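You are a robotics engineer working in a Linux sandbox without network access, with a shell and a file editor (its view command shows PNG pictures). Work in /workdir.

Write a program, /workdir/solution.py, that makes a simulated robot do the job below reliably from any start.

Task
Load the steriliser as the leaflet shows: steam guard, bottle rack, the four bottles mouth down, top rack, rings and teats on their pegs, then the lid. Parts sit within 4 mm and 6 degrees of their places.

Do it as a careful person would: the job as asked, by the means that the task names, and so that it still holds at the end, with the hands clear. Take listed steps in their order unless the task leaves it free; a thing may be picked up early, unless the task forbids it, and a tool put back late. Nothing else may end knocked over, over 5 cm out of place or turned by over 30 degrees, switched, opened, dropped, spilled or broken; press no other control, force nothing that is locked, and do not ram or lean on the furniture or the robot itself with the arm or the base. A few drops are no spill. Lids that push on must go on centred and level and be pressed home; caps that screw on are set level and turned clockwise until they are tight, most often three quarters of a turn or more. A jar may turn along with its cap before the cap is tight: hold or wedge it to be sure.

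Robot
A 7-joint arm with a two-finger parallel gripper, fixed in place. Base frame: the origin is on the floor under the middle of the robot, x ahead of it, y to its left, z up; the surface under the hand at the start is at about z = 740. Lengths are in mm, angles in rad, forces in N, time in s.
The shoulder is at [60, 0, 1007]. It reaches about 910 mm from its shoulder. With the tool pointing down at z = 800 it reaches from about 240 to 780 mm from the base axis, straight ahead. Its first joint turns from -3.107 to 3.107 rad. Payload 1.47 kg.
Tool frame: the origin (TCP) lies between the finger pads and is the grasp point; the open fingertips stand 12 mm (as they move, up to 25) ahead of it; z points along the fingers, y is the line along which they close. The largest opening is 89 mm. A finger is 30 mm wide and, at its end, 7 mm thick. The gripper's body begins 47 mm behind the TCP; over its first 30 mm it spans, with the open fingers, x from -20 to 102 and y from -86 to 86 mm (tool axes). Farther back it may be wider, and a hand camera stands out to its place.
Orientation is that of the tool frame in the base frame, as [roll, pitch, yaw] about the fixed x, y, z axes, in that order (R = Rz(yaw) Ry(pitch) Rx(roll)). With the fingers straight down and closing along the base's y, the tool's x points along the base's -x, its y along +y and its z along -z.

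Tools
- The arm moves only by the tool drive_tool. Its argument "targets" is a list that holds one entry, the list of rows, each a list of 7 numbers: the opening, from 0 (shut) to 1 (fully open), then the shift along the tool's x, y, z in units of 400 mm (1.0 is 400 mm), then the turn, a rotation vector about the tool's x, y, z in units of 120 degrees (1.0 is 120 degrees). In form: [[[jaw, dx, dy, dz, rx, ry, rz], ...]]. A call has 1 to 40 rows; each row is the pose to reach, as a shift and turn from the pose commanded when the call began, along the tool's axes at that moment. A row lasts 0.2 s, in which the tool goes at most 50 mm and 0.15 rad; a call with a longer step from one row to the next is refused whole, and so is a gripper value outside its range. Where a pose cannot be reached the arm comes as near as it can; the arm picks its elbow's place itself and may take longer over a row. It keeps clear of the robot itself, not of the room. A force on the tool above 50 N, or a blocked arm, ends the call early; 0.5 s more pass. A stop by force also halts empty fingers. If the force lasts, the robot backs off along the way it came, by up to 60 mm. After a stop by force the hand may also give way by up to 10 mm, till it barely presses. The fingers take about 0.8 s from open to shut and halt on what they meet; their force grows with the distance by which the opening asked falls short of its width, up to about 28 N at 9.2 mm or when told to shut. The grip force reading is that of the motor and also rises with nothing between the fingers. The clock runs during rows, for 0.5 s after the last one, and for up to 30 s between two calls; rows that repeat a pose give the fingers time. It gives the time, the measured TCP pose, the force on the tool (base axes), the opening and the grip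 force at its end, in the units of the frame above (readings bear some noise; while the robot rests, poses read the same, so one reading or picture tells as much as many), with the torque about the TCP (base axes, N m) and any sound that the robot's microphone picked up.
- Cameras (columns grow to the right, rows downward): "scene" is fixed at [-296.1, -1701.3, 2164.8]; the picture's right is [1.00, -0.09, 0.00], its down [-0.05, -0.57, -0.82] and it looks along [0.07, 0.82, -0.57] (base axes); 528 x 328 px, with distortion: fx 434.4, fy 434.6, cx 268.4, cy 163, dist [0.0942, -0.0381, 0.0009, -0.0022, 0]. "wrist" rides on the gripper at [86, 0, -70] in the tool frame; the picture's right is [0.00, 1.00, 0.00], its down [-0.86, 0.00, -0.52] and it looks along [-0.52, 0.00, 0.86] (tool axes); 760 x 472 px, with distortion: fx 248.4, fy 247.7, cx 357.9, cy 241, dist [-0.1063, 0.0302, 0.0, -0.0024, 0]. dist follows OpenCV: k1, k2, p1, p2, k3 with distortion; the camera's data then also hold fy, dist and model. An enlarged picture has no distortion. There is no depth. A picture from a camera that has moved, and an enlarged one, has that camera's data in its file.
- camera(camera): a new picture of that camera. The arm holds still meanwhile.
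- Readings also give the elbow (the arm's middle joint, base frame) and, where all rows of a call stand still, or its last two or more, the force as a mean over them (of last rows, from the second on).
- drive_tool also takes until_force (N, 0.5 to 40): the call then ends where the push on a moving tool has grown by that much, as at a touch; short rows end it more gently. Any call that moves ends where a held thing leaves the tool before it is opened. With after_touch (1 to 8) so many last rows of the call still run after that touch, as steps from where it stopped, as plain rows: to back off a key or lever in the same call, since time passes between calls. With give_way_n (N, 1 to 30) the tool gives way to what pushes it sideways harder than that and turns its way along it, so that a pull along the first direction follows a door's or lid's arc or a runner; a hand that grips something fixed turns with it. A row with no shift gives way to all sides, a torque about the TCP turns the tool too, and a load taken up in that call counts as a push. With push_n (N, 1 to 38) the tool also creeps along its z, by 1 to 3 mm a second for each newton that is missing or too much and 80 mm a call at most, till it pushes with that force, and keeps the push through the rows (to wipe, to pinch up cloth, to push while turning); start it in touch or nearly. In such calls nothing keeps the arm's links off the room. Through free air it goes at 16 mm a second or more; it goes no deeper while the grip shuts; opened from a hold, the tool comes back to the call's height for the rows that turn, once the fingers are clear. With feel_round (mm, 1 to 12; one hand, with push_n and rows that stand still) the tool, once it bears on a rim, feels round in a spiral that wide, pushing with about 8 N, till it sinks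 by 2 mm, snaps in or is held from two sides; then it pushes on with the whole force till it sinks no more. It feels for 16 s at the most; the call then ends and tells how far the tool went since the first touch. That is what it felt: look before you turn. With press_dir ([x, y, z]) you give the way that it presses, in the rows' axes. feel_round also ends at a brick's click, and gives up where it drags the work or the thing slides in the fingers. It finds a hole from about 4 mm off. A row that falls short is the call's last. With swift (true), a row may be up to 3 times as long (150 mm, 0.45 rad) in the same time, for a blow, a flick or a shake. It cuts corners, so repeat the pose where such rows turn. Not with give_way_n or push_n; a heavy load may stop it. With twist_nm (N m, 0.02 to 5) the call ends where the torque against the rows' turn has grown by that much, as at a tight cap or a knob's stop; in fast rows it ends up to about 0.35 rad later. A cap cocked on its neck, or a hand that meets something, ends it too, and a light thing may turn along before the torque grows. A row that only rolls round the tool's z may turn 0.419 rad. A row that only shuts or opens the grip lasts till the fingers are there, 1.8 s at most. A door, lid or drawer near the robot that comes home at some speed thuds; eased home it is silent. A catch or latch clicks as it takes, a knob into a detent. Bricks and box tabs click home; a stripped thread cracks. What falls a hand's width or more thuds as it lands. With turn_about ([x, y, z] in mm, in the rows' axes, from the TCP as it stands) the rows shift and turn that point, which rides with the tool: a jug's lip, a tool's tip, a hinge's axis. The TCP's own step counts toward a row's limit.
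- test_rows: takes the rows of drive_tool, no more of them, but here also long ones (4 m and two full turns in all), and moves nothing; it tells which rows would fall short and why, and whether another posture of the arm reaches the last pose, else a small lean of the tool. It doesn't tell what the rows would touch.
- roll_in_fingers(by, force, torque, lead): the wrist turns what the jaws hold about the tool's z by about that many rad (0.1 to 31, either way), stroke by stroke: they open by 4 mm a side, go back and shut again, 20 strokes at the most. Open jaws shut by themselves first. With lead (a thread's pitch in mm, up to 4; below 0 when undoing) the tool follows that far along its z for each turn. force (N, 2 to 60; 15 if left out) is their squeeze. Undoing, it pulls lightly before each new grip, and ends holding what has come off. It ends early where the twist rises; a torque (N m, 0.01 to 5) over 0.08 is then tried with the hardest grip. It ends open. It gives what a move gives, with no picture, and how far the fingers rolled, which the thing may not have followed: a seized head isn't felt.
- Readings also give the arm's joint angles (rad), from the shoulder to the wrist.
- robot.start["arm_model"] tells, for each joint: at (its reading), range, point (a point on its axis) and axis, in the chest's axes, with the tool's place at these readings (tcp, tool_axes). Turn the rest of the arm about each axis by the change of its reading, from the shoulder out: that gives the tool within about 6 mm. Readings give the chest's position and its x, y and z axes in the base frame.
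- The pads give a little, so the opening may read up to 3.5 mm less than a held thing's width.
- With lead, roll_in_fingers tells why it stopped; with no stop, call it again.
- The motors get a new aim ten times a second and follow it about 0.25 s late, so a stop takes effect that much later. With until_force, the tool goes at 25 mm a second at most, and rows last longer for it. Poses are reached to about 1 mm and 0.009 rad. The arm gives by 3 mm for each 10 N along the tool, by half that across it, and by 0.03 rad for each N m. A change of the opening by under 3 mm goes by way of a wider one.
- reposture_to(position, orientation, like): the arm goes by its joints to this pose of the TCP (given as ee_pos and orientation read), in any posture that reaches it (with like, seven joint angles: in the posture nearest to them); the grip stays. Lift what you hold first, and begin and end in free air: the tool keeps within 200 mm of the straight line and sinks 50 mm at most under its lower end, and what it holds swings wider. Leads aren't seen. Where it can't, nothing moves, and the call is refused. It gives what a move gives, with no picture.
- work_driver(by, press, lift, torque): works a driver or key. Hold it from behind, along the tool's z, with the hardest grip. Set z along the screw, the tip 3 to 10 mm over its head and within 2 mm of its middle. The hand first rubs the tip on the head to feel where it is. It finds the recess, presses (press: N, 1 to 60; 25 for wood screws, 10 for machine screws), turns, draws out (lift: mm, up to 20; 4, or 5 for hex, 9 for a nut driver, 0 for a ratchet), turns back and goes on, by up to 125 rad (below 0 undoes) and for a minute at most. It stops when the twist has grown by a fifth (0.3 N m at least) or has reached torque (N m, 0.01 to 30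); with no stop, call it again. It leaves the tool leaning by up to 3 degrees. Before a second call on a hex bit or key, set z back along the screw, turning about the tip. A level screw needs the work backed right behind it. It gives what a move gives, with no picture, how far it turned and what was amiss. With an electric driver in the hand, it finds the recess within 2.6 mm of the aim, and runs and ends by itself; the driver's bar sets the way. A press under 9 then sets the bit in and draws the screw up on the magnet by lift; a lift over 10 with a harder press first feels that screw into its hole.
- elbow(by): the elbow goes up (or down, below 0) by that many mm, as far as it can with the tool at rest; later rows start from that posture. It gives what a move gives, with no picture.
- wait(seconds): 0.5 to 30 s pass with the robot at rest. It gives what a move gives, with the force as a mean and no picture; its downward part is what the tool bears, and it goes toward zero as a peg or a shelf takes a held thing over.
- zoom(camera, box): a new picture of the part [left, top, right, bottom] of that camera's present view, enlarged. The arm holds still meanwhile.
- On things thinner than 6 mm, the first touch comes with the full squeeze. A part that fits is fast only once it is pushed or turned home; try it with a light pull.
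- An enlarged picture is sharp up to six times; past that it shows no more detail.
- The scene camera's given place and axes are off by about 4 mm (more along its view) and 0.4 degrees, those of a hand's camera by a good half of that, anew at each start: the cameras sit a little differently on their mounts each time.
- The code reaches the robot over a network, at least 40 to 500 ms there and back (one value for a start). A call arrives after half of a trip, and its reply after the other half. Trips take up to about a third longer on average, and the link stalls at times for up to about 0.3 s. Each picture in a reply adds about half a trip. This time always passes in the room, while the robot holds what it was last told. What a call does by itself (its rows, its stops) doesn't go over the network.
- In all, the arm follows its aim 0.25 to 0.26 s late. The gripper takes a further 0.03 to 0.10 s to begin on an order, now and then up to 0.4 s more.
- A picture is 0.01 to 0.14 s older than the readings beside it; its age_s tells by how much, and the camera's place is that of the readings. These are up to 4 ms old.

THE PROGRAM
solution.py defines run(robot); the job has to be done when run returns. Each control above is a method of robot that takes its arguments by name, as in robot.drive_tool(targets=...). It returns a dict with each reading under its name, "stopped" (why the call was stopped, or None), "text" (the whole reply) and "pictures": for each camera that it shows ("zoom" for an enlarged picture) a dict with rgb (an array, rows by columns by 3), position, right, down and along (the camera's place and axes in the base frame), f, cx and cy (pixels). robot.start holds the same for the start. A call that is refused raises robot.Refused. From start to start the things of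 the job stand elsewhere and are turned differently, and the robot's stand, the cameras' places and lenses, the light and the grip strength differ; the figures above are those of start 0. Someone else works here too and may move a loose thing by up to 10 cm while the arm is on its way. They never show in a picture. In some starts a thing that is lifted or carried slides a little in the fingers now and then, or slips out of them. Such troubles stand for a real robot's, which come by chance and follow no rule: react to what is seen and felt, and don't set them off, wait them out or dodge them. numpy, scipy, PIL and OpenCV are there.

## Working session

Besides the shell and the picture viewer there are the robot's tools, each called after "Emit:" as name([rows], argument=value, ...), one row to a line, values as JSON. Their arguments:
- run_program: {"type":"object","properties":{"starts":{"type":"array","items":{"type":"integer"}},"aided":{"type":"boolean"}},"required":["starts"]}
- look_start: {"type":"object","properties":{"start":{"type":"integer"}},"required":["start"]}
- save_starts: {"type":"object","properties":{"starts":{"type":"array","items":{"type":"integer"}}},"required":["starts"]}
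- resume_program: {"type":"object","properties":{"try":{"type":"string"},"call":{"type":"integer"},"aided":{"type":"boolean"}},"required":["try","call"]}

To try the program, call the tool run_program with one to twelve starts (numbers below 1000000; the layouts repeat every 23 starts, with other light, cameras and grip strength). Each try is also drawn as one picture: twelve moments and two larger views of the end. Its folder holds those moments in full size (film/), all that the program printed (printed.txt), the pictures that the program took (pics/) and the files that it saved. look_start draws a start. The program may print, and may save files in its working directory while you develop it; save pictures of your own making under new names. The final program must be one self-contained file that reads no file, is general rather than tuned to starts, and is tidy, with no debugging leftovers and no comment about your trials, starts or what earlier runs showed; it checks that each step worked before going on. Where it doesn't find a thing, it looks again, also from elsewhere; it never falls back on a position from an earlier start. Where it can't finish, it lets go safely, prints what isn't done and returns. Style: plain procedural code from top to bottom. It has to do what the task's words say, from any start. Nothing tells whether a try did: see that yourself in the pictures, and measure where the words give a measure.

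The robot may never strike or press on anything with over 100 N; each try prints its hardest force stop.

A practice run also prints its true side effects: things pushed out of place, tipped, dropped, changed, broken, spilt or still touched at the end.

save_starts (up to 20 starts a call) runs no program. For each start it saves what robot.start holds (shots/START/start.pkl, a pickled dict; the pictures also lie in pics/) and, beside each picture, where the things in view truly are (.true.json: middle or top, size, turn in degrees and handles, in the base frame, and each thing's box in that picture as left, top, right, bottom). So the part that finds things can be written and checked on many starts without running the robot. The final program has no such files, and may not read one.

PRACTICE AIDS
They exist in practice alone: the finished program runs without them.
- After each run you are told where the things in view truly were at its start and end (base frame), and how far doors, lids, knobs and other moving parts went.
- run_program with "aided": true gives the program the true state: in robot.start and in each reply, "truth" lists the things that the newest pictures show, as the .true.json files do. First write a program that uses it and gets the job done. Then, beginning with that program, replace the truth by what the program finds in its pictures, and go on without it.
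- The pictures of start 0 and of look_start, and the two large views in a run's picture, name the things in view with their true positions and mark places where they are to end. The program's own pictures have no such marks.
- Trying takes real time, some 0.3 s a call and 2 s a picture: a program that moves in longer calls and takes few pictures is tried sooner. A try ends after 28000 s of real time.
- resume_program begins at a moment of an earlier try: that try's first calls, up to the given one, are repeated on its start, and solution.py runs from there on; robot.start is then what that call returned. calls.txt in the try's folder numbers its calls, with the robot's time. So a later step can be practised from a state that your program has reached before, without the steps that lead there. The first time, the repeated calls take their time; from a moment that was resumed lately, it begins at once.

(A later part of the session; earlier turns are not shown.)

```bash
cd /workdir; cat src/a_geo.py src/b_move.py
```

```text
"""Load the bottle steriliser: guard, bottle rack, bottles, top rack, rings, teats, lid.

Lengths are in mm and angles in degrees. A pose is a 4 x 4 matrix in the base frame. The frame
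of a part lies in the middle of its foot, with z up as the part is loaded. `job` is the dict that
holds the robot, its last reading, the camera's calibration and what is known of each thing.
"""
import cv2
import numpy as np
from scipy.spatial.transform import Rotation

# ---------------------------------------------------------------- poses and shapes


def shift(x=0.0, y=0.0, z=0.0):
    pose = np.eye(4)
    pose[:3, 3] = x, y, z
    return pose


def turn(x=0.0, y=0.0, z=0.0):
    """The pose that turns by a rotation vector."""
    pose = np.eye(4)
    pose[:3, :3] = cv2.Rodrigues(np.radians([x, y, z]))[0]
    return pose


def turn_of(pose):
    return Rotation.from_matrix(pose[:3, :3]).as_rotvec(degrees=True)


def carry(pose, points):
    return np.asarray(points) @ pose[:3, :3].T + pose[:3, 3]


def yaw_of(pose):
    return np.degrees(np.arctan2(pose[1, 0], pose[0, 0]))


def tilt_of(pose):
    return np.degrees(np.arccos(np.clip(pose[2, 2], -1, 1)))


def wrap(angle, period=360.0):
    return (angle + period / 2) % period - period / 2


def gap(a, b):
    """The level distance between two poses."""
    return np.linalg.norm(a[:2, 3] - b[:2, 3])


def circle(radius, z, x=0.0, y=0.0):
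    angles = np.linspace(0, 2 * np.pi, 48, endpoint=False)
    return np.c_[x + radius * np.cos(angles), y + radius * np.sin(angles), np.full(48, z)]


def oblong(half_x, half_y, corner, z):
    arc = circle(corner, z, half_x - corner, half_y - corner)[:13:2]
    return np.vstack([arc, arc[::-1] * [-1, 1, 1], arc * [-1, -1, 1], arc[::-1] * [1, -1, 1]])


def lathe(*profile, x=0.0, y=0.0):
    return np.vstack([circle(radius, z, x, y) for radius, z in profile])


def block(half, corner, *heights):
    return np.vstack([oblong(half, half, corner, z) for z in heights])


def fourfold(piece):
    return [carry(turn(z=angle), piece) for angle in (0, 90, 180, 270)]


def corners(low, high):
    return np.stack(np.meshgrid(*zip(low, high)), -1).reshape(-1, 3).astype(float)


def tray(half_x, half_y):
    floor = corners((-half_x, -half_y, 0), (half_x, half_y, 4))
    rims = [corners((half_x - 5, -half_y, 0), (half_x, half_y, 12)),
            corners((-half_x, half_y - 5, 0), (half_x, half_y, 12))]
    return [floor, *rims, *(rim * [-1, -1, 1] for rim in rims)]


# Each kind of thing as a list of convex pieces.
SHAPE = {
    'base': [block(90, 18, 0, 50.5)],
    'guard': [lathe((29.9, 0.9), (30.3, 4.3)), lathe((7, 4.3), (7, 19))],
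    'rack': [block(74.9, 16, 0, 4.4), lathe((10.4, 5), (10.4, 122)), block(6, 0.1, 122, 143.5),
             *fourfold(lathe((13.5, 5), (4.6, 64), x=42, y=42))],
    'bottle': [lathe((17.5, 0), (19, 5), (19, 12), (17.5, 17)),
               lathe((17.5, 17), (25.5, 34), (24, 65)),
               lathe((24, 65), (25.3, 100), (24.7, 109.5), (23, 112))],
    'top rack': [block(74.9, 16, 0, 3.8), block(11, 0.1, 4, 34),
                 *fourfold(lathe((11.5, 4), (11.5, 23), (6, 31), x=47, y=47)),
                 *fourfold(lathe((8, 4), (8, 7.5), (5, 11), x=55))],
    'ring': [lathe((24.3, 0.4), (24, 12.6)), lathe((20.8, 12.6), (20.8, 18.7), (18.6, 21))],
    'teat': [lathe((14.9, 0), (14.5, 7), (12.4, 12), (5.7, 18.5)),
             lathe((5, 18.5), (6.3, 30.4), (4.4, 34.7), (2, 36))],
    'lid': [np.vstack([block(86.3, 15, 0, 171), block(84, 15, 177)]),
            lathe((20, 177), (20, 180), (13, 200)), lathe((15.9, 204.7), (14, 208.5))],
    'rack tray': [np.vstack([oblong(174.6, 184.6, 13, z) for z in (0, 10)])],
    'draining tray': [np.vstack([oblong(160, 130, 14, z) for z in (0, 10)]),
                      *(lathe((14, 4), (3.5, 64), x=x, y=80) for x in (-118.5, -39.5, 39.5, 118.5))],
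    'leaflet': [np.array([[x, y, z] for x in (-211, 211) for y, z in ((0, 0), (146, 265))])],
}
HEIGHT = {kind: np.vstack(pieces)[:, 2].max() for kind, pieces in SHAPE.items()}
TRAYS = ('rack tray', 'draining tray')
SQUARE = ('base', 'rack', 'top rack', 'lid')

# The same for keeping clear of things: with the base's ribs, hollow trays and the leaflet's prop.
BULK = {
    **SHAPE,
    'base': [*SHAPE['base'], *fourfold(corners((76, -55, 50), (82, 55, 59)))],
    'rack tray': tray(174.6, 184.6),
    'draining tray': tray(160, 130) + [circle(radius, z, x, 80) for x in (-118.5, -39.5, 39.5, 118.5)
                                       for radius, z in ((14, 20), (11, 35), (8.5, 50), (6, 64))],
    'leaflet': [corners((-211, 0.55 * z - 12, 0), (211, 230, z)) for z in range(20, 290, 20)],
}

# Where each kind goes: the thing that bears it, its seats in that thing's frame, and how far
# above its seat it first meets something.
SEATS = {
    'guard': ('base', [shift(z=28)], 22),
    'rack': ('base', [shift(z=50)], 9),
    'bottle': ('rack', [turn(z=a) @ shift(42, 42, 5) for a in (0, 90, 180, 270)], 60),
    'top rack': ('rack', [shift(z=122)], 24),
    'ring': ('top rack', [turn(z=a) @ shift(47, 47, 4) for a in (0, 180, 90, 270)], 27),
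    'teat': ('top rack', [turn(z=a) @ shift(55, 0, 4) for a in (0, 180, 90, 270)], 7),
    'lid': ('base', [shift(z=50)], 162),
}

# The ways to grip each kind, the surest first: its width there, the lowest height of the pads,
# the opening with which the fingers come, how far the hand may lean, and what the grip costs.
# A grip that costs LAST_RESORT is too shallow for more than lifting a part out of a tight spot.
LAST_RESORT = 100
GRIPS = {
    'guard': [(14, 6.5, 44, 20, 0)],
    'rack': [(12, 123.5, 44, 40, 0)],
    'bottle': [(50, 86, 80, 40, 0), (50, 86, 63, 40, 4)],
    'top rack': [(22, 9, 52, 40, 0)],
    'ring': [(48.4, 2.5, 72, 40, 0), (48.4, 2.5, 60, 40, 4), (41.8, 14, 60, 10, LAST_RESORT)],
    'teat': [(12.4, 21, 44, 40, 0), (12.4, 21, 26, 40, 4)],
    'lid': [(32, 187, 66, 40, 0)],
}

TABLE = 740.0
TRAY_FLOOR = TABLE + 4
WIDEST = 88.8
FINGERS_DOWN = turn(x=180)
CAMERA = np.array([[0, -0.856, -0.517, 86], [1, 0, 0, 0], [0, -0.517, 0.856, -70.5], [0, 0, 0, 1]])


def lead(opening):
    """How far the fingertips stand ahead of the TCP."""
    return np.sqrt(55 ** 2 - (opening / 2 - 9) ** 2) - 30


def attitude(heading, lean):
    """The hand with its camera toward `heading` and its fingers leaning that way from plumb."""
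    return turn(z=heading) @ turn(y=-lean) @ FINGERS_DOWN


def aimed(point, heading, lean, distance):
    """The pose of the hand from which its camera looks straight at a point."""
    return shift(*point) @ attitude(heading, lean) @ shift(*-CAMERA[:3, 3] - distance * CAMERA[:3, 2])


def box_points(low, high, spacing):
    axes = [np.linspace(a, b, int(abs(b - a) / spacing) + 2) for a, b in zip(low, high)]
    grid = np.stack(np.meshgrid(*axes), -1).reshape(-1, 3)
    return grid[((grid == low) | (grid == high)).any(1)]


def hand_points(opening):
    """Points on the skin of the fingers and, with some room to spare, of the gripper's body."""
    inner, tip = opening / 2, lead(opening)
    finger = np.vstack([box_points((-14.5, inner, tip - 10), (14.5, inner + 7, tip), 5),
                        box_points((-14.5, inner, tip - 34), (14.5, inner + 12, tip - 10), 6),
                        box_points((-17, inner, -47), (17, inner + 34, tip - 34), 8)])
    return np.vstack([finger, finger * [1, -1, 1],
                      box_points((-24, -inner - 44, -77), (24, inner + 44, -43), 9),
                      box_points((24, -55, -110), (106, 55, -41), 9),
                      box_points((-42, -70, -190), (42, 70, -74), 12)])


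# ---------------------------------------------------------------- the arm


def arm_chain(job, angles):
    """The tool's pose, and a point on each joint's axis with that axis, at these joint angles."""
    model, pose, points, axes = job['arm'], job['chest'], [], []
    for point, axis, change in zip(model['point'], model['axis'], angles - np.array(model['at'])):
        points.append(carry(pose, point))
        axes.append(pose[:3, :3] @ axis)
        step = turn(*np.degrees(change) * np.array(axis))
        step[:3, 3] = point - step[:3, :3] @ point
        pose = pose @ step
    tool = shift(*model['tcp'])
    tool[:3, :3] = np.array(model['tool_axes']).T
    return pose @ tool, np.array(points), np.array(axes)


def bearing(job, pose):
    """The direction in which a pose lies from the shoulder, and how far out."""
    x, y = pose[:2, 3] - job['shoulder'][:2]
    return np.degrees(np.arctan2(y, x)), np.hypot(x, y)


def solve_arm(job, pose):
    """Joint angles for a pose, with the elbow up and not stretched; None where there are none."""
    direction = bearing(job, pose)[0]
    angles = np.radians([direction, 23, 0, 80, 0, 70, wrap(direction - yaw_of(pose))])
    low, high = np.array(job['arm']['range']).T + [[0.1], [-0.1]]
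    low[3], free = 0.72, [0, 1, 3, 4, 5, 6]
    for _ in range(25):
        tool, points, axes = arm_chain(job, angles)
        miss = np.r_[pose[:3, 3] - tool[:3, 3], 300 * np.radians(turn_of(pose @ np.linalg.inv(tool)))]
        if np.abs(miss).max() < 1:
            return angles
        slope = np.vstack([np.cross(axes, tool[:3, 3] - points).T, 300 * axes.T])[:, free]
        step = np.linalg.solve(slope.T @ slope + 100 * np.eye(6), slope.T @ miss)
        angles[free] += step * min(1, 0.4 / np.abs(step).max())
        angles = np.clip(angles, low, high)
    return None


def tool_pose(job):
    pose = shift(*job['reading']['ee_pos'])
    pose[:3, :3] = Rotation.from_euler('xyz', job['reading']['orientation']).as_matrix()
    return pose


def blend(a, b, share):
    pose = a @ turn(*share * turn_of(np.linalg.inv(a) @ b))
    pose[:3, 3] = a[:3, 3] + share * (b[:3, 3] - a[:3, 3])
    return pose


def follow(job, poses, step=40.0, **options):
    """Drive through the poses by `step` mm a row; gives why it stopped early, or None."""
    poses = [tool_pose(job), *poses]
    lengths = [max(np.linalg.norm(b[:3, 3] - a[:3, 3]) / step,
                   np.linalg.norm(turn_of(np.linalg.inv(a) @ b)) / 7, 1e-6)
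               for a, b in zip(poses, poses[1:])]
    marks = np.r_[0, np.cumsum(lengths)]
    shares = np.interp(np.linspace(0, marks[-1], int(marks[-1]) + 2)[1:], marks, range(len(poses)))
    stops = []
    for share in shares:
        index = min(int(share), len(poses) - 2)
        stops.append(blend(poses[index], poses[index + 1], share - index))
    for first in range(0, len(stops), 40):
        back = np.linalg.inv(tool_pose(job))
        rows = [[job['jaw'] / WIDEST, *(back @ stop)[:3, 3] / 400, *turn_of(back @ stop) / 120]
                for stop in stops[first:first + 40]]
        job['reading'] = job['robot'].drive_tool(targets=[np.array(rows).tolist()], **options)
        if job['reading']['stopped']:
            return job['reading']['stopped']
    return 'fell short' if np.linalg.norm(tool_pose(job)[:3, 3] - poses[-1][:3, 3]) > 8 else None


def set_jaw(job, opening):
    job['jaw'] = float(np.clip(opening, 0, WIDEST))
    job['reading'] = job['robot'].drive_tool(targets=[[[job['jaw'] / WIDEST] + [0.0] * 6]])


def rest(job):
    job['reading'] = job['robot'].wait(seconds=0.5)


def settle(job, goal, point=(0, 0, 0), within=0.5):
    """Work the joints' play out until this point of the tool is over its place at `goal`."""
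    for _ in range(5):
        miss = carry(goal, point) - carry(tool_pose(job), point)
        if np.linalg.norm(miss * [1, 1, 0.5]) < within:
            return
        if follow(job, [shift(*miss) @ tool_pose(job)]):
            return


# ---------------------------------------------------------------- room to move

CELL = 2.0
CORNER = np.array([-200.0, -800.0])
CELLS = (900, 650)


def cells_of(points):
    """The map's column and row under each point."""
    cells = np.round((np.asarray(points)[..., :2] - CORNER) / CELL).astype(np.int32)
    return np.clip(cells, 0, [CELLS[1] - 1, CELLS[0] - 1])


def disc(radius):
    span = np.arange(-int(radius / CELL), int(radius / CELL) + 1) * CELL
    return (np.hypot(span, span[:, None]) <= radius).astype(np.uint8)


def relief(job, leave_out=()):
    """The height of the counter and of all that stands on it, as a map."""
    heights = np.full(CELLS, TABLE, np.float32)
    pieces = [carry(thing['pose'], piece) for thing in job['things'] for piece in BULK[thing['kind']]
              if not any(thing is other for other in (job['held'], *leave_out))]
    for piece in sorted(pieces, key=lambda piece: piece[:, 2].max()):
        cv2.fillConvexPoly(heights, cv2.convexHull(cells_of(piece)), piece[:, 2].max())
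    return heights


def sunk(heights, points):
    """How deep the deepest point lies under the map; below zero where all are above it."""
    cells = cells_of(points)
    return (heights[cells[:, 1], cells[:, 0]] - points[:, 2]).max()


def arm_is_free(job, heights, pose):
    """Whether the pose is in reach with the forearm and wrist well above the map."""
    angles = solve_arm(job, pose)
    if angles is None:
        return False
    joints = arm_chain(job, angles)[1]
    spine = np.vstack([np.linspace(joints[3], joints[5], 14),
                       np.linspace(joints[5], carry(pose, (0, 0, -260)), 4),
                       np.linspace(carry(pose, (0, 0, -260)), carry(pose, (0, 0, -180)), 4)])
    skin = np.vstack([circle(60, -25)[::4], circle(35, -60)[::6], [[0, 0, -65]]])
    return sunk(heights, (spine[:, None] + skin).reshape(-1, 3)) < 0


def load_points(kind):
    """Points on a part that stand for it while it is carried."""
    points = np.vstack(SHAPE[kind])
    foot = box_points(points.min(0), points.max(0) * [1, 1, 0], 12)
    if kind not in SQUARE:
        foot = foot[np.hypot(foot[:, 0], foot[:, 1]) < points[:, 0].max()]
    return np.vstack([points[::2], foot])


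def arch(job, heights, points, start, goal, inward):
    """Poses that take these points of the tool up, round the shoulder over the map, and down."""
    ends = []
    for pose in (start, goal):
        direction, out = bearing(job, pose)
        angles = Rotation.from_matrix((turn(z=-direction) @ pose @ FINGERS_DOWN)[:3, :3])
        ends.append([direction, out, pose[2, 3], *angles.as_euler('ZYX', degrees=True)])
    count = int(max((gap(start, goal) + 2 * inward) / 15, abs(ends[1][3] - ends[0][3]) / 6)) + 2
    poses = []
    for share, (direction, out, z, *angles) in zip(np.linspace(0, 1, count), np.linspace(*ends, count)):
        pose = shift(out - inward * np.sin(np.pi * share), 0, z)
        pose[:3, :3] = Rotation.from_euler('ZYX', angles, degrees=True).as_matrix()
        poses.append(shift(*job['shoulder'][:2]) @ turn(z=direction) @ pose @ FINGERS_DOWN)
    needed = np.array([pose[2, 3] + max(0, sunk(heights, carry(pose, points)) + 22) for pose in poses])
    levels = np.minimum(np.maximum.accumulate(needed), np.maximum.accumulate(needed[::-1])[::-1])
    levels = np.max([levels, np.r_[levels[1:], 0], np.r_[0, levels[:-1]]], axis=0)
    return [shift(z=z - pose[2, 3]) @ pose for z, pose in zip(levels, poses)] + [goal]


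def route(job, heights, points, start, goal):
    """The plainest arch that the arm can follow, and the number of its poses out of reach."""
    best = (None, np.inf)
    for inward in (0, 70, 140):
        poses = arch(job, heights, points, start, goal, inward)
        best = min(best, (poses, sum(solve_arm(job, pose) is None for pose in poses[::2])), key=lambda way: way[1])
        if best[1] == 0:
            break
    return best


def moving_points(job):
    """Points on the hand and on what it holds."""
    if not job['held']:
        return hand_points(job['jaw'])
    load = carry(job['grip'], load_points(job['held']['kind']))
    return np.vstack([hand_points(job['way']['width']), load])


def station(job, direction, out, z, lean):
    """The pose of the hand this far out from the shoulder, with its camera outward."""
    return shift(*job['shoulder'][:2]) @ turn(z=direction) @ shift(out, 0, z) @ attitude(0, lean)


def straighten_arm(job):
    """High over the counter, go back to the posture that `solve_arm` reckons with."""
    pose = tool_pose(job)
    follow(job, [shift(z=max(0, 1130 - pose[2, 3])) @ pose])
    pose = station(job, bearing(job, pose)[0], 400, 1150, 25)
    job['reading'] = job['robot'].reposture_to(
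        position=pose[:3, 3].tolist(), like=solve_arm(job, pose).tolist(),
        orientation=Rotation.from_matrix(pose[:3, :3]).as_euler('xyz').tolist())


def keep_posture(job):
    if abs(job['reading']['joint angles'][2]) > 0.5:
        straighten_arm(job)


def raised(job, pose):
    """A pose, lifted as far as the hand and its load need to stay clear of everything."""
    depth = sunk(cv2.dilate(relief(job), disc(20)), carry(pose, moving_points(job)))
    return shift(z=max(0, depth + 22)) @ pose


def rise_to_open(job, pose):
    """How far the hand has to rise from a pose until its fingers have room to open fully."""
    return max(0, sunk(cv2.dilate(relief(job), disc(10)), carry(pose, hand_points(WIDEST))))


def withdraw(job, height=0.0):
    """Lift the empty hand by at least this height, to where it can open in its next move."""
    height = max(height, rise_to_open(job, tool_pose(job)))
    if height > 0:
        follow(job, [shift(z=height) @ tool_pose(job)], 10)
    job['jaw'] = WIDEST


def free_place(job, near):
    """An open place on a tray, as close to a pose as there is one."""
    floor = (abs(relief(job) - TRAY_FLOOR) < 1).astype(np.uint8)
    room = CELL * cv2.distanceTransform(floor, cv2.DIST_L2, 5)
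    spots = np.argwhere(room >= min(55, room.max()))[:, ::-1] * CELL + CORNER
    spot = spots[np.argmin(np.linalg.norm(spots - near[:2, 3], axis=1))]
    return shift(*spot, TRAY_FLOOR) @ turn(z=yaw_of(near))


def travel(job, goal):
    """Go to a pose over whatever is in the way; gives why it stopped early, or None."""
    poses = route(job, cv2.dilate(relief(job), disc(20)), moving_points(job), tool_pose(job), goal)[0]
    return follow(job, poses, 30.0 if job['held'] else 45.0)


# ---------------------------------------------------------------- choosing a grip

MARGINS = (20, 13, 9, 6, 4, 2)


def ways_to_hold(kind):
    """The grips on an upright part, cheapest first; `hold` is the tool's pose in the part's frame."""
    ways = []
    for width, lowest, opening, steepest, price in GRIPS[kind]:
        for lean in (lean for lean in (0, 10, -10, 20, -17, 30, 40) if abs(lean) <= steepest):
            back = np.clip(lean / 3, -8, 8)
            height = lowest + (14.5 - abs(back)) * abs(np.sin(np.radians(lean)))
            for aside in (0, 6, -6) if lean == 0 and kind in ('bottle', 'ring', 'teat') else (0,):
                hold = shift(z=height) @ attitude(0, lean) @ shift(back + aside, 0, -lead(width))
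                cost = price + (lean / (22 if lean > 0 else 10)) ** 2 + abs(aside) / 2
                ways += [{'cost': cost + (heading > 0), 'hold': turn(z=heading) @ hold,
                          'width': width, 'lowest': lowest, 'opening': opening}
                         for heading in ((0, 30, 60) if kind == 'lid' else (0,))]
    return sorted(ways, key=lambda way: way['cost'])


def best_stance(job, maps, kind, place, hold, openings, rise):
    """The cheapest tool pose that holds a part at `place`, turned in any way that looks the same.

    The hand needs room there at these openings, and the arm has to reach `rise` higher.
    """
    points, choices = np.vstack([hand_points(opening) for opening in openings]), []
    for angle in range(0, 360, 90 if kind in SQUARE else 6):
        pose = place @ turn(z=angle) @ hold
        twist, skin = abs(wrap(yaw_of(pose) - bearing(job, pose)[0])), carry(pose, points)
        room = next((margin for margin in MARGINS if sunk(maps[margin], skin) < 0), 0)
        if room and twist < 150:
            choices.append(((twist / 70) ** 2 + 30 / room, pose))
    for cost, pose in sorted(choices, key=lambda choice: choice[0])[:25]:
        if arm_is_free(job, maps[MARGINS[1]], pose) and solve_arm(job, shift(z=rise) @ pose) is not None:
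            return cost, pose
    return np.inf, None


def maps_round(job, thing, place):
    """The maps for holding a part at a place; the fingers follow the guard into the base's well."""
    inside = thing['kind'] == 'guard' and gap(place, one(job, 'base')['pose']) < 15
    heights = relief(job, [thing, one(job, 'base')] if inside else [thing])
    return {margin: cv2.dilate(heights, disc(margin)) for margin in MARGINS}


def seat_stance(job, maps, kind, seat, hold, width):
    return best_stance(job, maps, kind, seat, hold, (width, width + 10), SEATS[kind][2] + 30)


def plan_pick(job, thing, seat):
    """A grip, with the tool's `pose`, from which the part can be carried to its seat, or None."""
    kind, best, least = thing['kind'], None, np.inf
    here, there = maps_round(job, thing, thing['pose']), maps_round(job, thing, seat)
    for way in ways_to_hold(kind):
        if way['cost'] + 60 / MARGINS[0] > least:
            break
        hold, width = way['hold'], way['width']
        taking, start = best_stance(job, here, kind, thing['pose'], hold, (width, way['opening']), 80)
        if start is None:
            continue
        setting, goal = seat_stance(job, there, kind, seat, hold, width)
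        cost = way['cost'] + taking + setting
        if cost < least:
            points = np.vstack([hand_points(width), carry(np.linalg.inv(hold), load_points(kind))])
            cost += 20 * (route(job, here[MARGINS[0]], points, start, goal)[1] > 0)
        if cost < least:
            best, least = dict(way, pose=start), cost
    return best


def one(job, kind):
    return next((thing for thing in job['things'] if thing['kind'] == kind), None)
```

```bash
cd /workdir; cat src/c_see.py src/d_find.py src/e_survey.py
```

```text
# ---------------------------------------------------------------- pictures

# Rims inside a thing's outline: +1 where the inside looks more like the thing, -1 where less,
# 0 where it may be either.
RIMS = {
    'base': [(circle(31.45, 50.5), 0)],
    'bottle': [(circle(23.8, 111), 1), (circle(17.8, 5), -1)],
    'ring': [(circle(12.8, 21), 0)],
    'top rack': [(block(6.55, 0.1, 34.2), 0)],
    'lid': [(block(83.1, 12.5, 0), -1), (SHAPE['lid'][2], 0)],
    'draining tray': [(peg, 0) for peg in SHAPE['draining tray'][1:]],
}


def view_of(shot):
    view = shift(*shot['position'])
    axes = np.column_stack([shot['right'], shot['down'], shot['along']])
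    view[:3, :3] = Rotation.from_matrix(axes).as_matrix()
    return view


def zoom_box(job, points):
    """The part of the hand camera's plain picture that holds these points."""
    lens = job['robot'].start['pictures']['wrist']
    size = np.array(lens['rgb'].shape[1::-1], float)
    if points is None:
        return [0, 0, int(size[0]), int(size[1])]
    local = carry(np.linalg.inv(tool_pose(job) @ job['mount']), points)
    rays = np.clip(local[:, :2] / np.maximum(local[:, 2:], 20), -1.6, 1.6)
    spread = (rays ** 2).sum(1, keepdims=True)
    bend = 1 + lens['dist'][0] * spread + lens['dist'][1] * spread ** 2
    pixels = np.clip(rays * bend * lens['f'] + [lens['cx'], lens['cy']], 0, size)
    half = size / 2 * np.clip(((np.ptp(pixels, axis=0) * 1.15 + 40) / size).max(), 1 / 6, 1)
    middle = np.clip((pixels.min(0) + pixels.max(0)) / 2, half, size - half)
    return [int(edge) for edge in np.r_[middle - half, middle + half]]


def make_picture(job, shot, tool, opening):
    """A shot with its place and a mask of what the hand leaves clear."""
    job['mounts'].append(np.linalg.inv(tool) @ view_of(shot))
    job['mount'] = np.mean(job['mounts'], axis=0)
    picture = {'rgb': cv2.GaussianBlur(shot['rgb'].astype(np.float32), (0, 0), 0.7),
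               'view': blend(view_of(shot), tool @ job['mount'], 0.5),
               'f': shot['f'], 'centre': (shot['cx'], shot['cy'])}
    picture['tool'] = picture['view'] @ np.linalg.inv(job['mount'])
    picture['clear'] = np.zeros(shot['rgb'].shape[:2], np.uint8)
    picture['clear'][3:-3, 3:-3] = 1
    for piece in hand_pieces(opening):
        cover(job, picture, picture['clear'], carry(picture['tool'], piece))
    return picture


def take_picture(job, points=None):
    """An undistorted picture from the hand at rest, enlarged round these points."""
    rest(job)
    shot = job['robot'].zoom(camera='wrist', box=zoom_box(job, points))['pictures']['zoom']
    return make_picture(job, shot, tool_pose(job), job['reading']['opening'])


def project(job, picture, points, skew=None):
    view = picture['view'] @ (job['skew'] if skew is None else skew)
    local = (np.asarray(points) - view[:3, 3]) @ view[:3, :3]
    return local[..., :2] / np.maximum(local[..., 2:], 5) * picture['f'] + picture['centre']


def cover(job, picture, mask, points):
    """Clear the part of a mask that a convex piece covers."""
    pixels = np.clip(project(job, picture, points), -20000, 20000).astype(np.int32)
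    cv2.fillConvexPoly(mask, cv2.convexHull(pixels), 0)


def read(image, pixels, outside=0):
    pixels = np.clip(pixels, -9, 30000).astype(np.float32)
    return cv2.remap(image, pixels[..., 0], pixels[..., 1], cv2.INTER_LINEAR, borderValue=outside)


def hand_pieces(opening):
    """Convex pieces that hold all of the hand that its camera sees."""
    inner, tip, pieces = opening / 2, lead(opening), []
    for low, high in (((-16, inner - 1, tip - 40), (16, inner + 8.5, tip + 1.5)),
                      ((-16, inner, tip - 50), (16, inner + 15, tip - 9)),
                      ((-19, inner - 2, -60), (19, inner + 24, tip - 32)),
                      ((-19, 8, -75), (19, inner + 45, tip - 52))):
        pieces += [corners(low, high), corners(low, high) * [1, -1, 1]]
    return pieces + [corners((-38, -70, -75), (38, 70, -50))]


def likeness(kind, rgb):
    """How much each colour is like that of this kind; pale things go by their darkest channel."""
    logs = 100 * np.log(np.maximum(rgb, 0) + 2)
    red, blue = logs[..., 0] - logs[..., 1], logs[..., 2] - logs[..., 1]
    if kind in ('rack', 'top rack', 'knob'):
        return np.interp(-red, (0, 25, 65), (0, 0.2, 1))
    if kind == 'guard':
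        return np.interp(red - np.maximum(blue, -1.4 * red) / 2, (0, 40, 100), (0, 0.35, 1))
    if kind == 'ring':
        return np.interp(blue + 1.3 * red, (10, 70), (0, 1))
    if kind == 'teat':
        return np.exp(-((red - 5) / 12) ** 2 - (np.maximum(abs(blue + 24) - 4, 0) / 10) ** 2)
    if kind.endswith('tray'):
        return np.clip((blue - red + 20) / 30, 0, 1)
    return logs.min(-1) / (60 if kind in ('base', 'leaflet') else 25)


# ---------------------------------------------------------------- measuring by edges


def outline(job, picture, kind, pose):
    """Points of a thing that lie on its edges in this picture, with outward normals and signs."""
    pieces, clear = [(piece, 1) for piece in SHAPE[kind]], picture['clear']
    hulls, found = [], []
    for piece, sign in pieces + RIMS.get(kind, []):
        pixels = project(job, picture, carry(pose, piece)).astype(np.float32)
        order = cv2.convexHull(pixels, returnPoints=False).ravel()
        order = np.r_[order, order[0]]
        hulls.append(pixels[order])
        marks = np.r_[0, np.cumsum(np.linalg.norm(np.diff(pixels[order], axis=0), axis=1) + 1e-6)]
        along = np.arange(0.5, marks[-1], max(3.0, marks[-1] / 240))
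        side = np.searchsorted(marks, along) - 1
        share = ((along - marks[side]) / np.diff(marks)[side])[:, None]
        first, second = order[side], order[side + 1]
        normals = (pixels[second] - pixels[first])[:, ::-1] * [1, -1] / np.diff(marks)[side, None]
        found.append(np.c_[piece[first] * (1 - share) + piece[second] * share, normals,
                           np.full(len(side), sign), np.full(len(side), len(found) < len(pieces))])
    found = np.vstack(found)
    if len(found) == 0:
        return found[:, :3], found[:, 3:5], found[:, 5]
    pixels, bare = project(job, picture, carry(pose, found[:, :3])), np.ones_like(clear)
    for hull in hulls[:len(pieces)]:
        cv2.fillConvexPoly(bare, np.clip(hull * 8, -1e6, 1e6).astype(np.int32), 0, shift=3)
    keep = (read(bare, (pixels + 2 * found[:, 3:5])[None])[0] > 0) | (found[:, 6] == 0)
    keep &= read(clear, pixels[None] + np.array([-3, 0, 3])[:, None, None] * found[:, 3:5]).all(0)
    return found[keep, :3], found[keep, 3:5], found[keep, 5]


def find_edges(job, picture, kind, pose, reach):
    """For each visible point of the outline, the best edge within `reach` pixels across it."""
    points, normals, signs = outline(job, picture, kind, pose)
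    if len(points) == 0:
        return points, normals, normals, np.zeros(0, bool)
    pixels = project(job, picture, carry(pose, points))
    steps = np.arange(-2 * int(reach + 4), 2 * int(reach + 4) + 1) / 2
    lines = pixels[:, None] + steps[:, None] * normals[:, None]
    beside = (normals[:, ::-1] * [1, -1])[:, None]
    colours = np.mean([read(picture['rgb'], lines + step * beside) for step in (-1.5, 0, 1.5)], 0)
    like = likeness(kind, colours / job['cast'])
    jump = np.linalg.norm(colours[:, 8:-4] - colours[:, 4:-8], axis=2) / (colours.mean((1, 2))[:, None] + 20)
    fall = (like[:, :-12] - like[:, 12:]) * signs[:, None]
    fall[signs == 0] = 1
    score = np.sqrt(jump) * np.clip(fall, 0, 0.6) * (1 - 0.4 * (steps[6:-6] / (reach + 2)) ** 2)
    peak = (jump[:, 1:-1] >= jump[:, :-2]) & (jump[:, 1:-1] > jump[:, 2:])
    score = score[:, 1:-1] * peak * read(picture['clear'], lines)[:, 7:-7] * (jump[:, 1:-1] > 0.035) * (fall[:, 1:-1] > 0.12)
    rows, best = np.arange(len(points)), score.argmax(1)
    before, at, after = (jump[rows, best + k] for k in range(3))
    offset = steps[7:-7][best] + np.clip((after - before) / (4 * (2 * at - before - after) + 1e-9), -0.25, 0.25)
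    return points, normals, pixels + offset[:, None] * normals, score.max(1) > 0


def nudge(values):
    return shift(*values[:3]) @ turn(*values[3:])


def fit(job, pictures, kind, pose, spread, reach, pivot=0.0, skew_spread=(0,) * 6):
    """Move a thing's pose, and with `skew_spread` the camera's, until its edges lie on those seen.

    `spread` tells how far each may go along and about its own axes, turning at height `pivot`;
    `reach` is how far off the edges may be at first. Gives the pose, the share of the visible
    outline that agrees with it, and the camera's skew.
    """
    spread = np.r_[spread, skew_spread].astype(float)
    free, values, middle = np.flatnonzero(spread), np.zeros(12), carry(pose, (0, 0, HEIGHT[kind] / 2))
    scales = [picture['f'] / np.linalg.norm(picture['view'][:3, 3] - middle) for picture in pictures]

    def poses(values):
        return pose @ shift(z=pivot) @ nudge(values[:6]) @ shift(z=-pivot), job['skew'] @ nudge(values[6:])

    def misses(values, edges):
        moved, skew = poses(values)
        return np.concatenate([((project(job, picture, carry(moved, points), skew) - seen) * normals).sum(1)
                               for picture, (points, normals, seen, _) in zip(pictures, edges)])

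    for stage in reach * np.array([1, 0.6, 0.35, 0.2, 0.1, 0, 0]):
        moved, skew = poses(values)
        reaches = [np.clip(stage * scale, 2.5, 60) for scale in scales]
        edges = [find_edges(dict(job, skew=skew), picture, kind, moved, pixels)
                 for picture, pixels in zip(pictures, reaches)]
        good = np.concatenate([edge[3] for edge in edges])
        if good.sum() < 12:
            return pose, 0.0, job['skew']
        widths = np.concatenate([np.full(len(edge[3]), pixels) for edge, pixels in zip(edges, reaches)])
        for narrowing in (1.5, 3, 4):
            miss = misses(values, edges)
            slope = np.column_stack([misses(values + 0.01 * np.eye(12)[k], edges) - miss for k in free]) / 0.01
            weights = good / (1 + (miss * narrowing / widths) ** 2) ** 2 / widths ** 2
            values[free] -= np.linalg.solve(slope.T * weights @ slope + np.diag(spread[free] ** -2.0),
                                            slope.T * weights @ miss + values[free] / spread[free] ** 2)
    near = np.concatenate([np.full(len(edge[3]), max(1.5, 0.7 * scale)) for edge, scale in zip(edges, scales)])
    moved, skew = poses(values)
    return moved, np.mean(good & (abs(misses(values, edges)) < near)), skew


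# ---------------------------------------------------------------- finding things

# The plainest level outline of each kind, how far to either side of it the colours are compared,
# and the turn after which it looks the same.
CONTOURS = {
    'leaflet': (np.array([[-218, 20, 6], [-210, 0, 6], [210, 0, 6], [218, 20, 6]]), 10, 360),
    'rack tray': (oblong(175, 185, 13, 6), 10, 180),
    'draining tray': (oblong(160, 130, 14, 6), 10, 180),
    'base': (block(90, 18, 50), 6, 90),
    'lid': (block(85.8, 15, 173), 7, 90),
    'rack': (block(75, 16, 6), 6, 90),
    'top rack': (block(75, 16, 6), 6, 90),
    'bottle': (circle(24.5, 112), 5, 0),
    'guard': (circle(30, 6), 6, 0),
    'ring': (circle(23, 14), 6, 0),
    'teat': (circle(13, 10), 6, 0),
}


def steepness(picture, points):
    rays = picture['view'][:3, 3] - points
    return rays[..., 2] / np.linalg.norm(rays, axis=-1)


def sweep(job, pictures, kind, middle, half, count):
    """The `count` upright poses within `half` of `middle` at which a kind's contour shows best."""
    contour, band, period = CONTOURS[kind]
    cell = band / 2
    rim = int((np.hypot(contour[:, 0], contour[:, 1]).max() + band) / cell) + 1
    span = cell * np.arange(-int(half / cell) - rim, int(half / cell) + rim + 1)
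    plane = np.dstack([*np.meshgrid(middle[0] + span, middle[1] + span),
                       np.full((len(span),) * 2, middle[2] + contour[0, 2])])
    total, views = 0.0, 0.0
    for picture in pictures:
        pixels = project(job, picture, plane)
        weight = read(picture['clear'], pixels) * steepness(picture, plane) ** 6
        total, views = total + weight * likeness(kind, read(picture['rgb'], pixels) / job['cast']), views + weight
    like = np.where(views > 0, total / (views + 1e-9), np.nan).astype(np.float32)
    loop = contour[:, :2] if kind == 'leaflet' else np.vstack([contour, contour[:1]])[:, :2]
    marks = np.r_[0, np.cumsum(np.linalg.norm(np.diff(loop, axis=0), axis=1))]
    along = np.linspace(0.015, 0.985, 24) * marks[-1]
    points, ahead = (np.column_stack([np.interp(along + step, marks, loop[:, k]) for k in (0, 1)])
                     for step in (0, 1))
    normals = (ahead - points)[:, ::-1] * [1, -1]
    size, yaws, scores = len(span) - 2 * rim, np.arange(0, period + 1e-3, 4.5), []
    for yaw in yaws:
        sides = [rim + np.round((points + way * band * normals) @ turn(z=yaw)[:2, :2].T / cell).astype(int)
                 for way in (-1, 1)]
        inner, outer = (np.array([like[j:j + size, i:i + size] for i, j in side]) for side in sides)
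        falls = np.clip(inner - outer, -0.3, 0.6)
        falls[np.isnan(falls)] = 0
        scores.append(falls.mean(0) - 0.4 * falls.std(0))
    best = cv2.GaussianBlur(np.max(scores, 0), (0, 0), 0.7)
    rows, columns = np.nonzero((best == cv2.dilate(best, np.ones((13, 13)))) & (best > 0.02))
    return [(best[j, i], shift(*plane[j + rim, i + rim, :2], middle[2])
             @ turn(z=yaws[np.argmax([score[j, i] for score in scores])]))
            for _, j, i in sorted(zip(-best[rows, columns], rows, columns))[:count]]


# ---------------------------------------------------------------- taking stock

FURNITURE = ('rack tray', 'draining tray', 'base', 'leaflet')
LOOSE = ('lid', 'rack', 'top rack', 'bottle', 'guard', 'ring', 'teat')


def skin(thing):
    return carry(thing['pose'], np.vstack(SHAPE[thing['kind']]))


def screened(job, picture, thing):
    """The picture with whatever stands in front of a thing masked out."""
    clear, foot = picture['clear'].copy(), thing['pose'][:3, 3]
    for other in job['things']:
        if other is thing or other['kind'] == 'leaflet' or other is job['held'] and other['kind'] == 'lid':
            continue
        pose = picture['tool'] @ job['grip'] if other is job['held'] else other['pose']
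        for piece in SHAPE[other['kind']][other['kind'] in TRAYS:]:
            points = carry(pose, piece)
            way = points.mean(0) - foot
            beside = np.hypot(*way[:2]) > 15
            in_front = way[:2] @ (picture['view'][:2, 3] - foot[:2]) > 0 if beside else pose[2, 3] > foot[2]
            if other is job['held'] or in_front and points[:, 2].max() > foot[2] + 3:
                cover(job, picture, clear, points)
    return dict(picture, clear=clear)


def in_sight(job, picture, thing):
    """The share of a thing that the picture shows."""
    return read(picture['clear'], project(job, picture, skin(thing))[None]).mean()


def best_views(job, pictures, thing, count=3):
    """The pictures that show a thing best: whole, large and from above."""
    middle = carry(thing['pose'], (0, 0, HEIGHT[thing['kind']] / 2))

    def worth(picture):
        return in_sight(job, picture, thing) ** 2 * steepness(picture, middle) ** 2

    return [screened(job, picture, thing) for picture in sorted(pictures, key=worth)[-count:]]


def floor_under(job, pose):
    """The height of the counter or tray under a pose."""
    for thing in job['things']:
        if thing['kind'] in TRAYS:
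            inside = abs((np.linalg.inv(thing['pose']) @ pose)[:2, 3]) < SHAPE[thing['kind']][0].max(0)[:2]
            if inside.all():
                return TRAY_FLOOR
    return TABLE


def measure_standing(job, pictures, thing, reach):
    """The pose of a thing that stands on the counter or a tray, and how well it shows there."""
    kind, pose = thing['kind'], thing['pose'].copy()
    if pose[2, 3] < TABLE + 15:
        pose[2, 3] = TABLE if kind in FURNITURE else floor_under(job, pose)
    spread = (reach, reach, 0, 0, 0, reach / 2 if CONTOURS[kind][2] else 0)
    return fit(job, best_views(job, pictures, thing), kind, pose, spread, reach)[:2]


def post_shows(job, pictures, pose):
    """How plainly the tall post that tells the bottle rack from the top rack stands at a pose."""
    points = carry(pose, [(0, 0, z) for z in range(90, 140, 5)])
    pixels = [project(job, picture, points)[None] for picture in pictures]
    colours = np.vstack([read(picture['rgb'], spots)[read(picture['clear'], spots) > 0]
                         for picture, spots in zip(pictures, pixels)])
    return likeness('rack', colours / job['cast']).sum() / max(len(colours), 1)


def find(job, pictures, kind):
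    """Add the things of a kind that are not yet known, as far as the pictures show them."""
    missing = len(SEATS[kind][1]) if kind in SEATS else 1
    missing -= sum(thing['kind'] == kind for thing in job['things'])
    if not missing:
        return
    found = []
    for score, pose in sweep(job, pictures, kind, (400, 130, TABLE + 2), 680, missing + 3):
        facing = abs(wrap(yaw_of(pose) + 90 - bearing(job, pose)[0])) < 90
        if kind == 'leaflet' and not facing:
            continue
        if kind == 'draining tray' and not facing:
            pose = pose @ turn(z=180)
        pose, quality = measure_standing(job, pictures, {'kind': kind, 'pose': pose}, 10)
        if score + quality > 0.7:
            found.append((score + quality + (2 * post_shows(job, pictures, pose) if kind == 'rack' else 0), pose))
    trays = [thing for thing in job['things'] if thing['kind'] in TRAYS]
    for _, pose in sorted(found, key=lambda choice: -choice[0]):
        room = box_points((-190, 20, 2), (190, 140, 2), 20) if kind == 'leaflet' else circle(5, 5)
        taken = sunk(relief(job, trays if kind in LOOSE else ()), carry(pose, room)) > 0
        if missing and not taken:
            job['things'].append({'kind': kind, 'pose': pose, 'seat': None})
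            missing -= 1


def look_from(job, direction, out, z, lean):
    """A wide picture from high up, with the hand this far out in this direction."""
    keep_posture(job)
    travel(job, station(job, direction, out, z, lean))
    return take_picture(job)


def balance_white(job, pictures):
    """Take the colour cast from the base's white top."""
    spots = carry(one(job, 'base')['pose'], circle(55, 50.5))
    colours = np.vstack([read(picture['rgb'] * picture['clear'][..., None], project(job, picture, spots)[None])[0]
                         for picture in pictures])
    colours = colours[(colours.min(1) > 40) & (colours.max(1) < 245)]
    if len(colours):
        job['cast'] = np.median(colours / colours[:, 1:2], axis=0)


def move_thing(job, thing, pose):
    """Note where a thing is; what is loaded goes along with the base."""
    for other in job['things']:
        if thing['kind'] == 'base' and other['seat'] is not None:
            other['pose'] = pose @ np.linalg.inv(thing['pose']) @ other['pose']
    thing['pose'] = pose


def forget(job, thing):
    job['things'] = [other for other in job['things'] if other is not thing]


def loose(job, kind):
    return [thing for thing in job['things'] if thing['kind'] == kind and thing['seat'] is None]


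def review(job, pictures, kinds):
    """Keep the things of these kinds that still show where they were, and find the others."""
    for kind in kinds:
        gone = []
        for thing in loose(job, kind):
            pose, quality = measure_standing(job, pictures, thing, 8)
            if quality > 0.5:
                move_thing(job, thing, pose)
            else:
                gone.append(thing)
                forget(job, thing)
        find(job, pictures, kind)
        if gone and kind in FURNITURE:
            found = one(job, kind) or gone[0]
            turned = wrap(yaw_of(found['pose']) - yaw_of(gone[0]['pose']))
            forget(job, found)
            job['things'].append(gone[0])
            move_thing(job, gone[0], found['pose'] @ turn(z=wrap(turned, 90) - turned if kind == 'base' else 0))


def take_stock(job):
    """Look over the whole counter, from other places each time, and note where everything is."""
    job['rounds'] += 1
    swing = wrap(13 * (job['rounds'] - 1), 32)
    pictures = [look_from(job, direction + swing, 330, 1150, 33) for direction in (-45, -10, 25, 60, 90)]
    review(job, pictures, FURNITURE[:3])
    if not one(job, 'base'):
        return
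    if job['rounds'] == 1:
        balance_white(job, pictures)
    directions = [bearing(job, thing['pose'])[0] for thing in job['things'] if thing['kind'] in FURNITURE[:3]]
    for direction in sorted([*directions, min(directions) - 18], reverse=True):
        pictures.append(look_from(job, direction - abs(swing) / 2, 620, 1130, 30))
    if not job['calibrated']:
        review(job, pictures, ('leaflet', *LOOSE[:4]))
        job['calibrated'] = calibrate(job)
    review(job, pictures, (*TRAYS, 'leaflet', *LOOSE))


def calibrate(job):
    """Find how the camera truly sits on the hand by looking at the base from several sides."""
    base, pictures = one(job, 'base'), []
    heights = cv2.dilate(relief(job), disc(25))
    for swing, lean, distance in ((0, 31, 380), (75, 20, 270), (-75, 20, 270), (0, 0, 250), (0, 45, 280)):
        for back in range(distance, 420, 30):
            pose = aimed(carry(base['pose'], (0, 0, 50)), bearing(job, base['pose'])[0] + swing, lean, back)
            if sunk(heights, carry(pose, hand_points(WIDEST))) < -10 and arm_is_free(job, heights, pose):
                keep_posture(job)
                travel(job, pose)
                pictures.append(screened(job, take_picture(job, skin(base)), base))
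                break
    pose, quality, skew = fit(job, pictures, 'base', base['pose'], (5, 5, 1, 0, 0, 3), 10,
                              skew_spread=(4, 4, 5, 0.5, 0.5, 0.5))
    if quality > 0.6:
        base['pose'], job['skew'] = pose, skew
    return quality > 0.6
```

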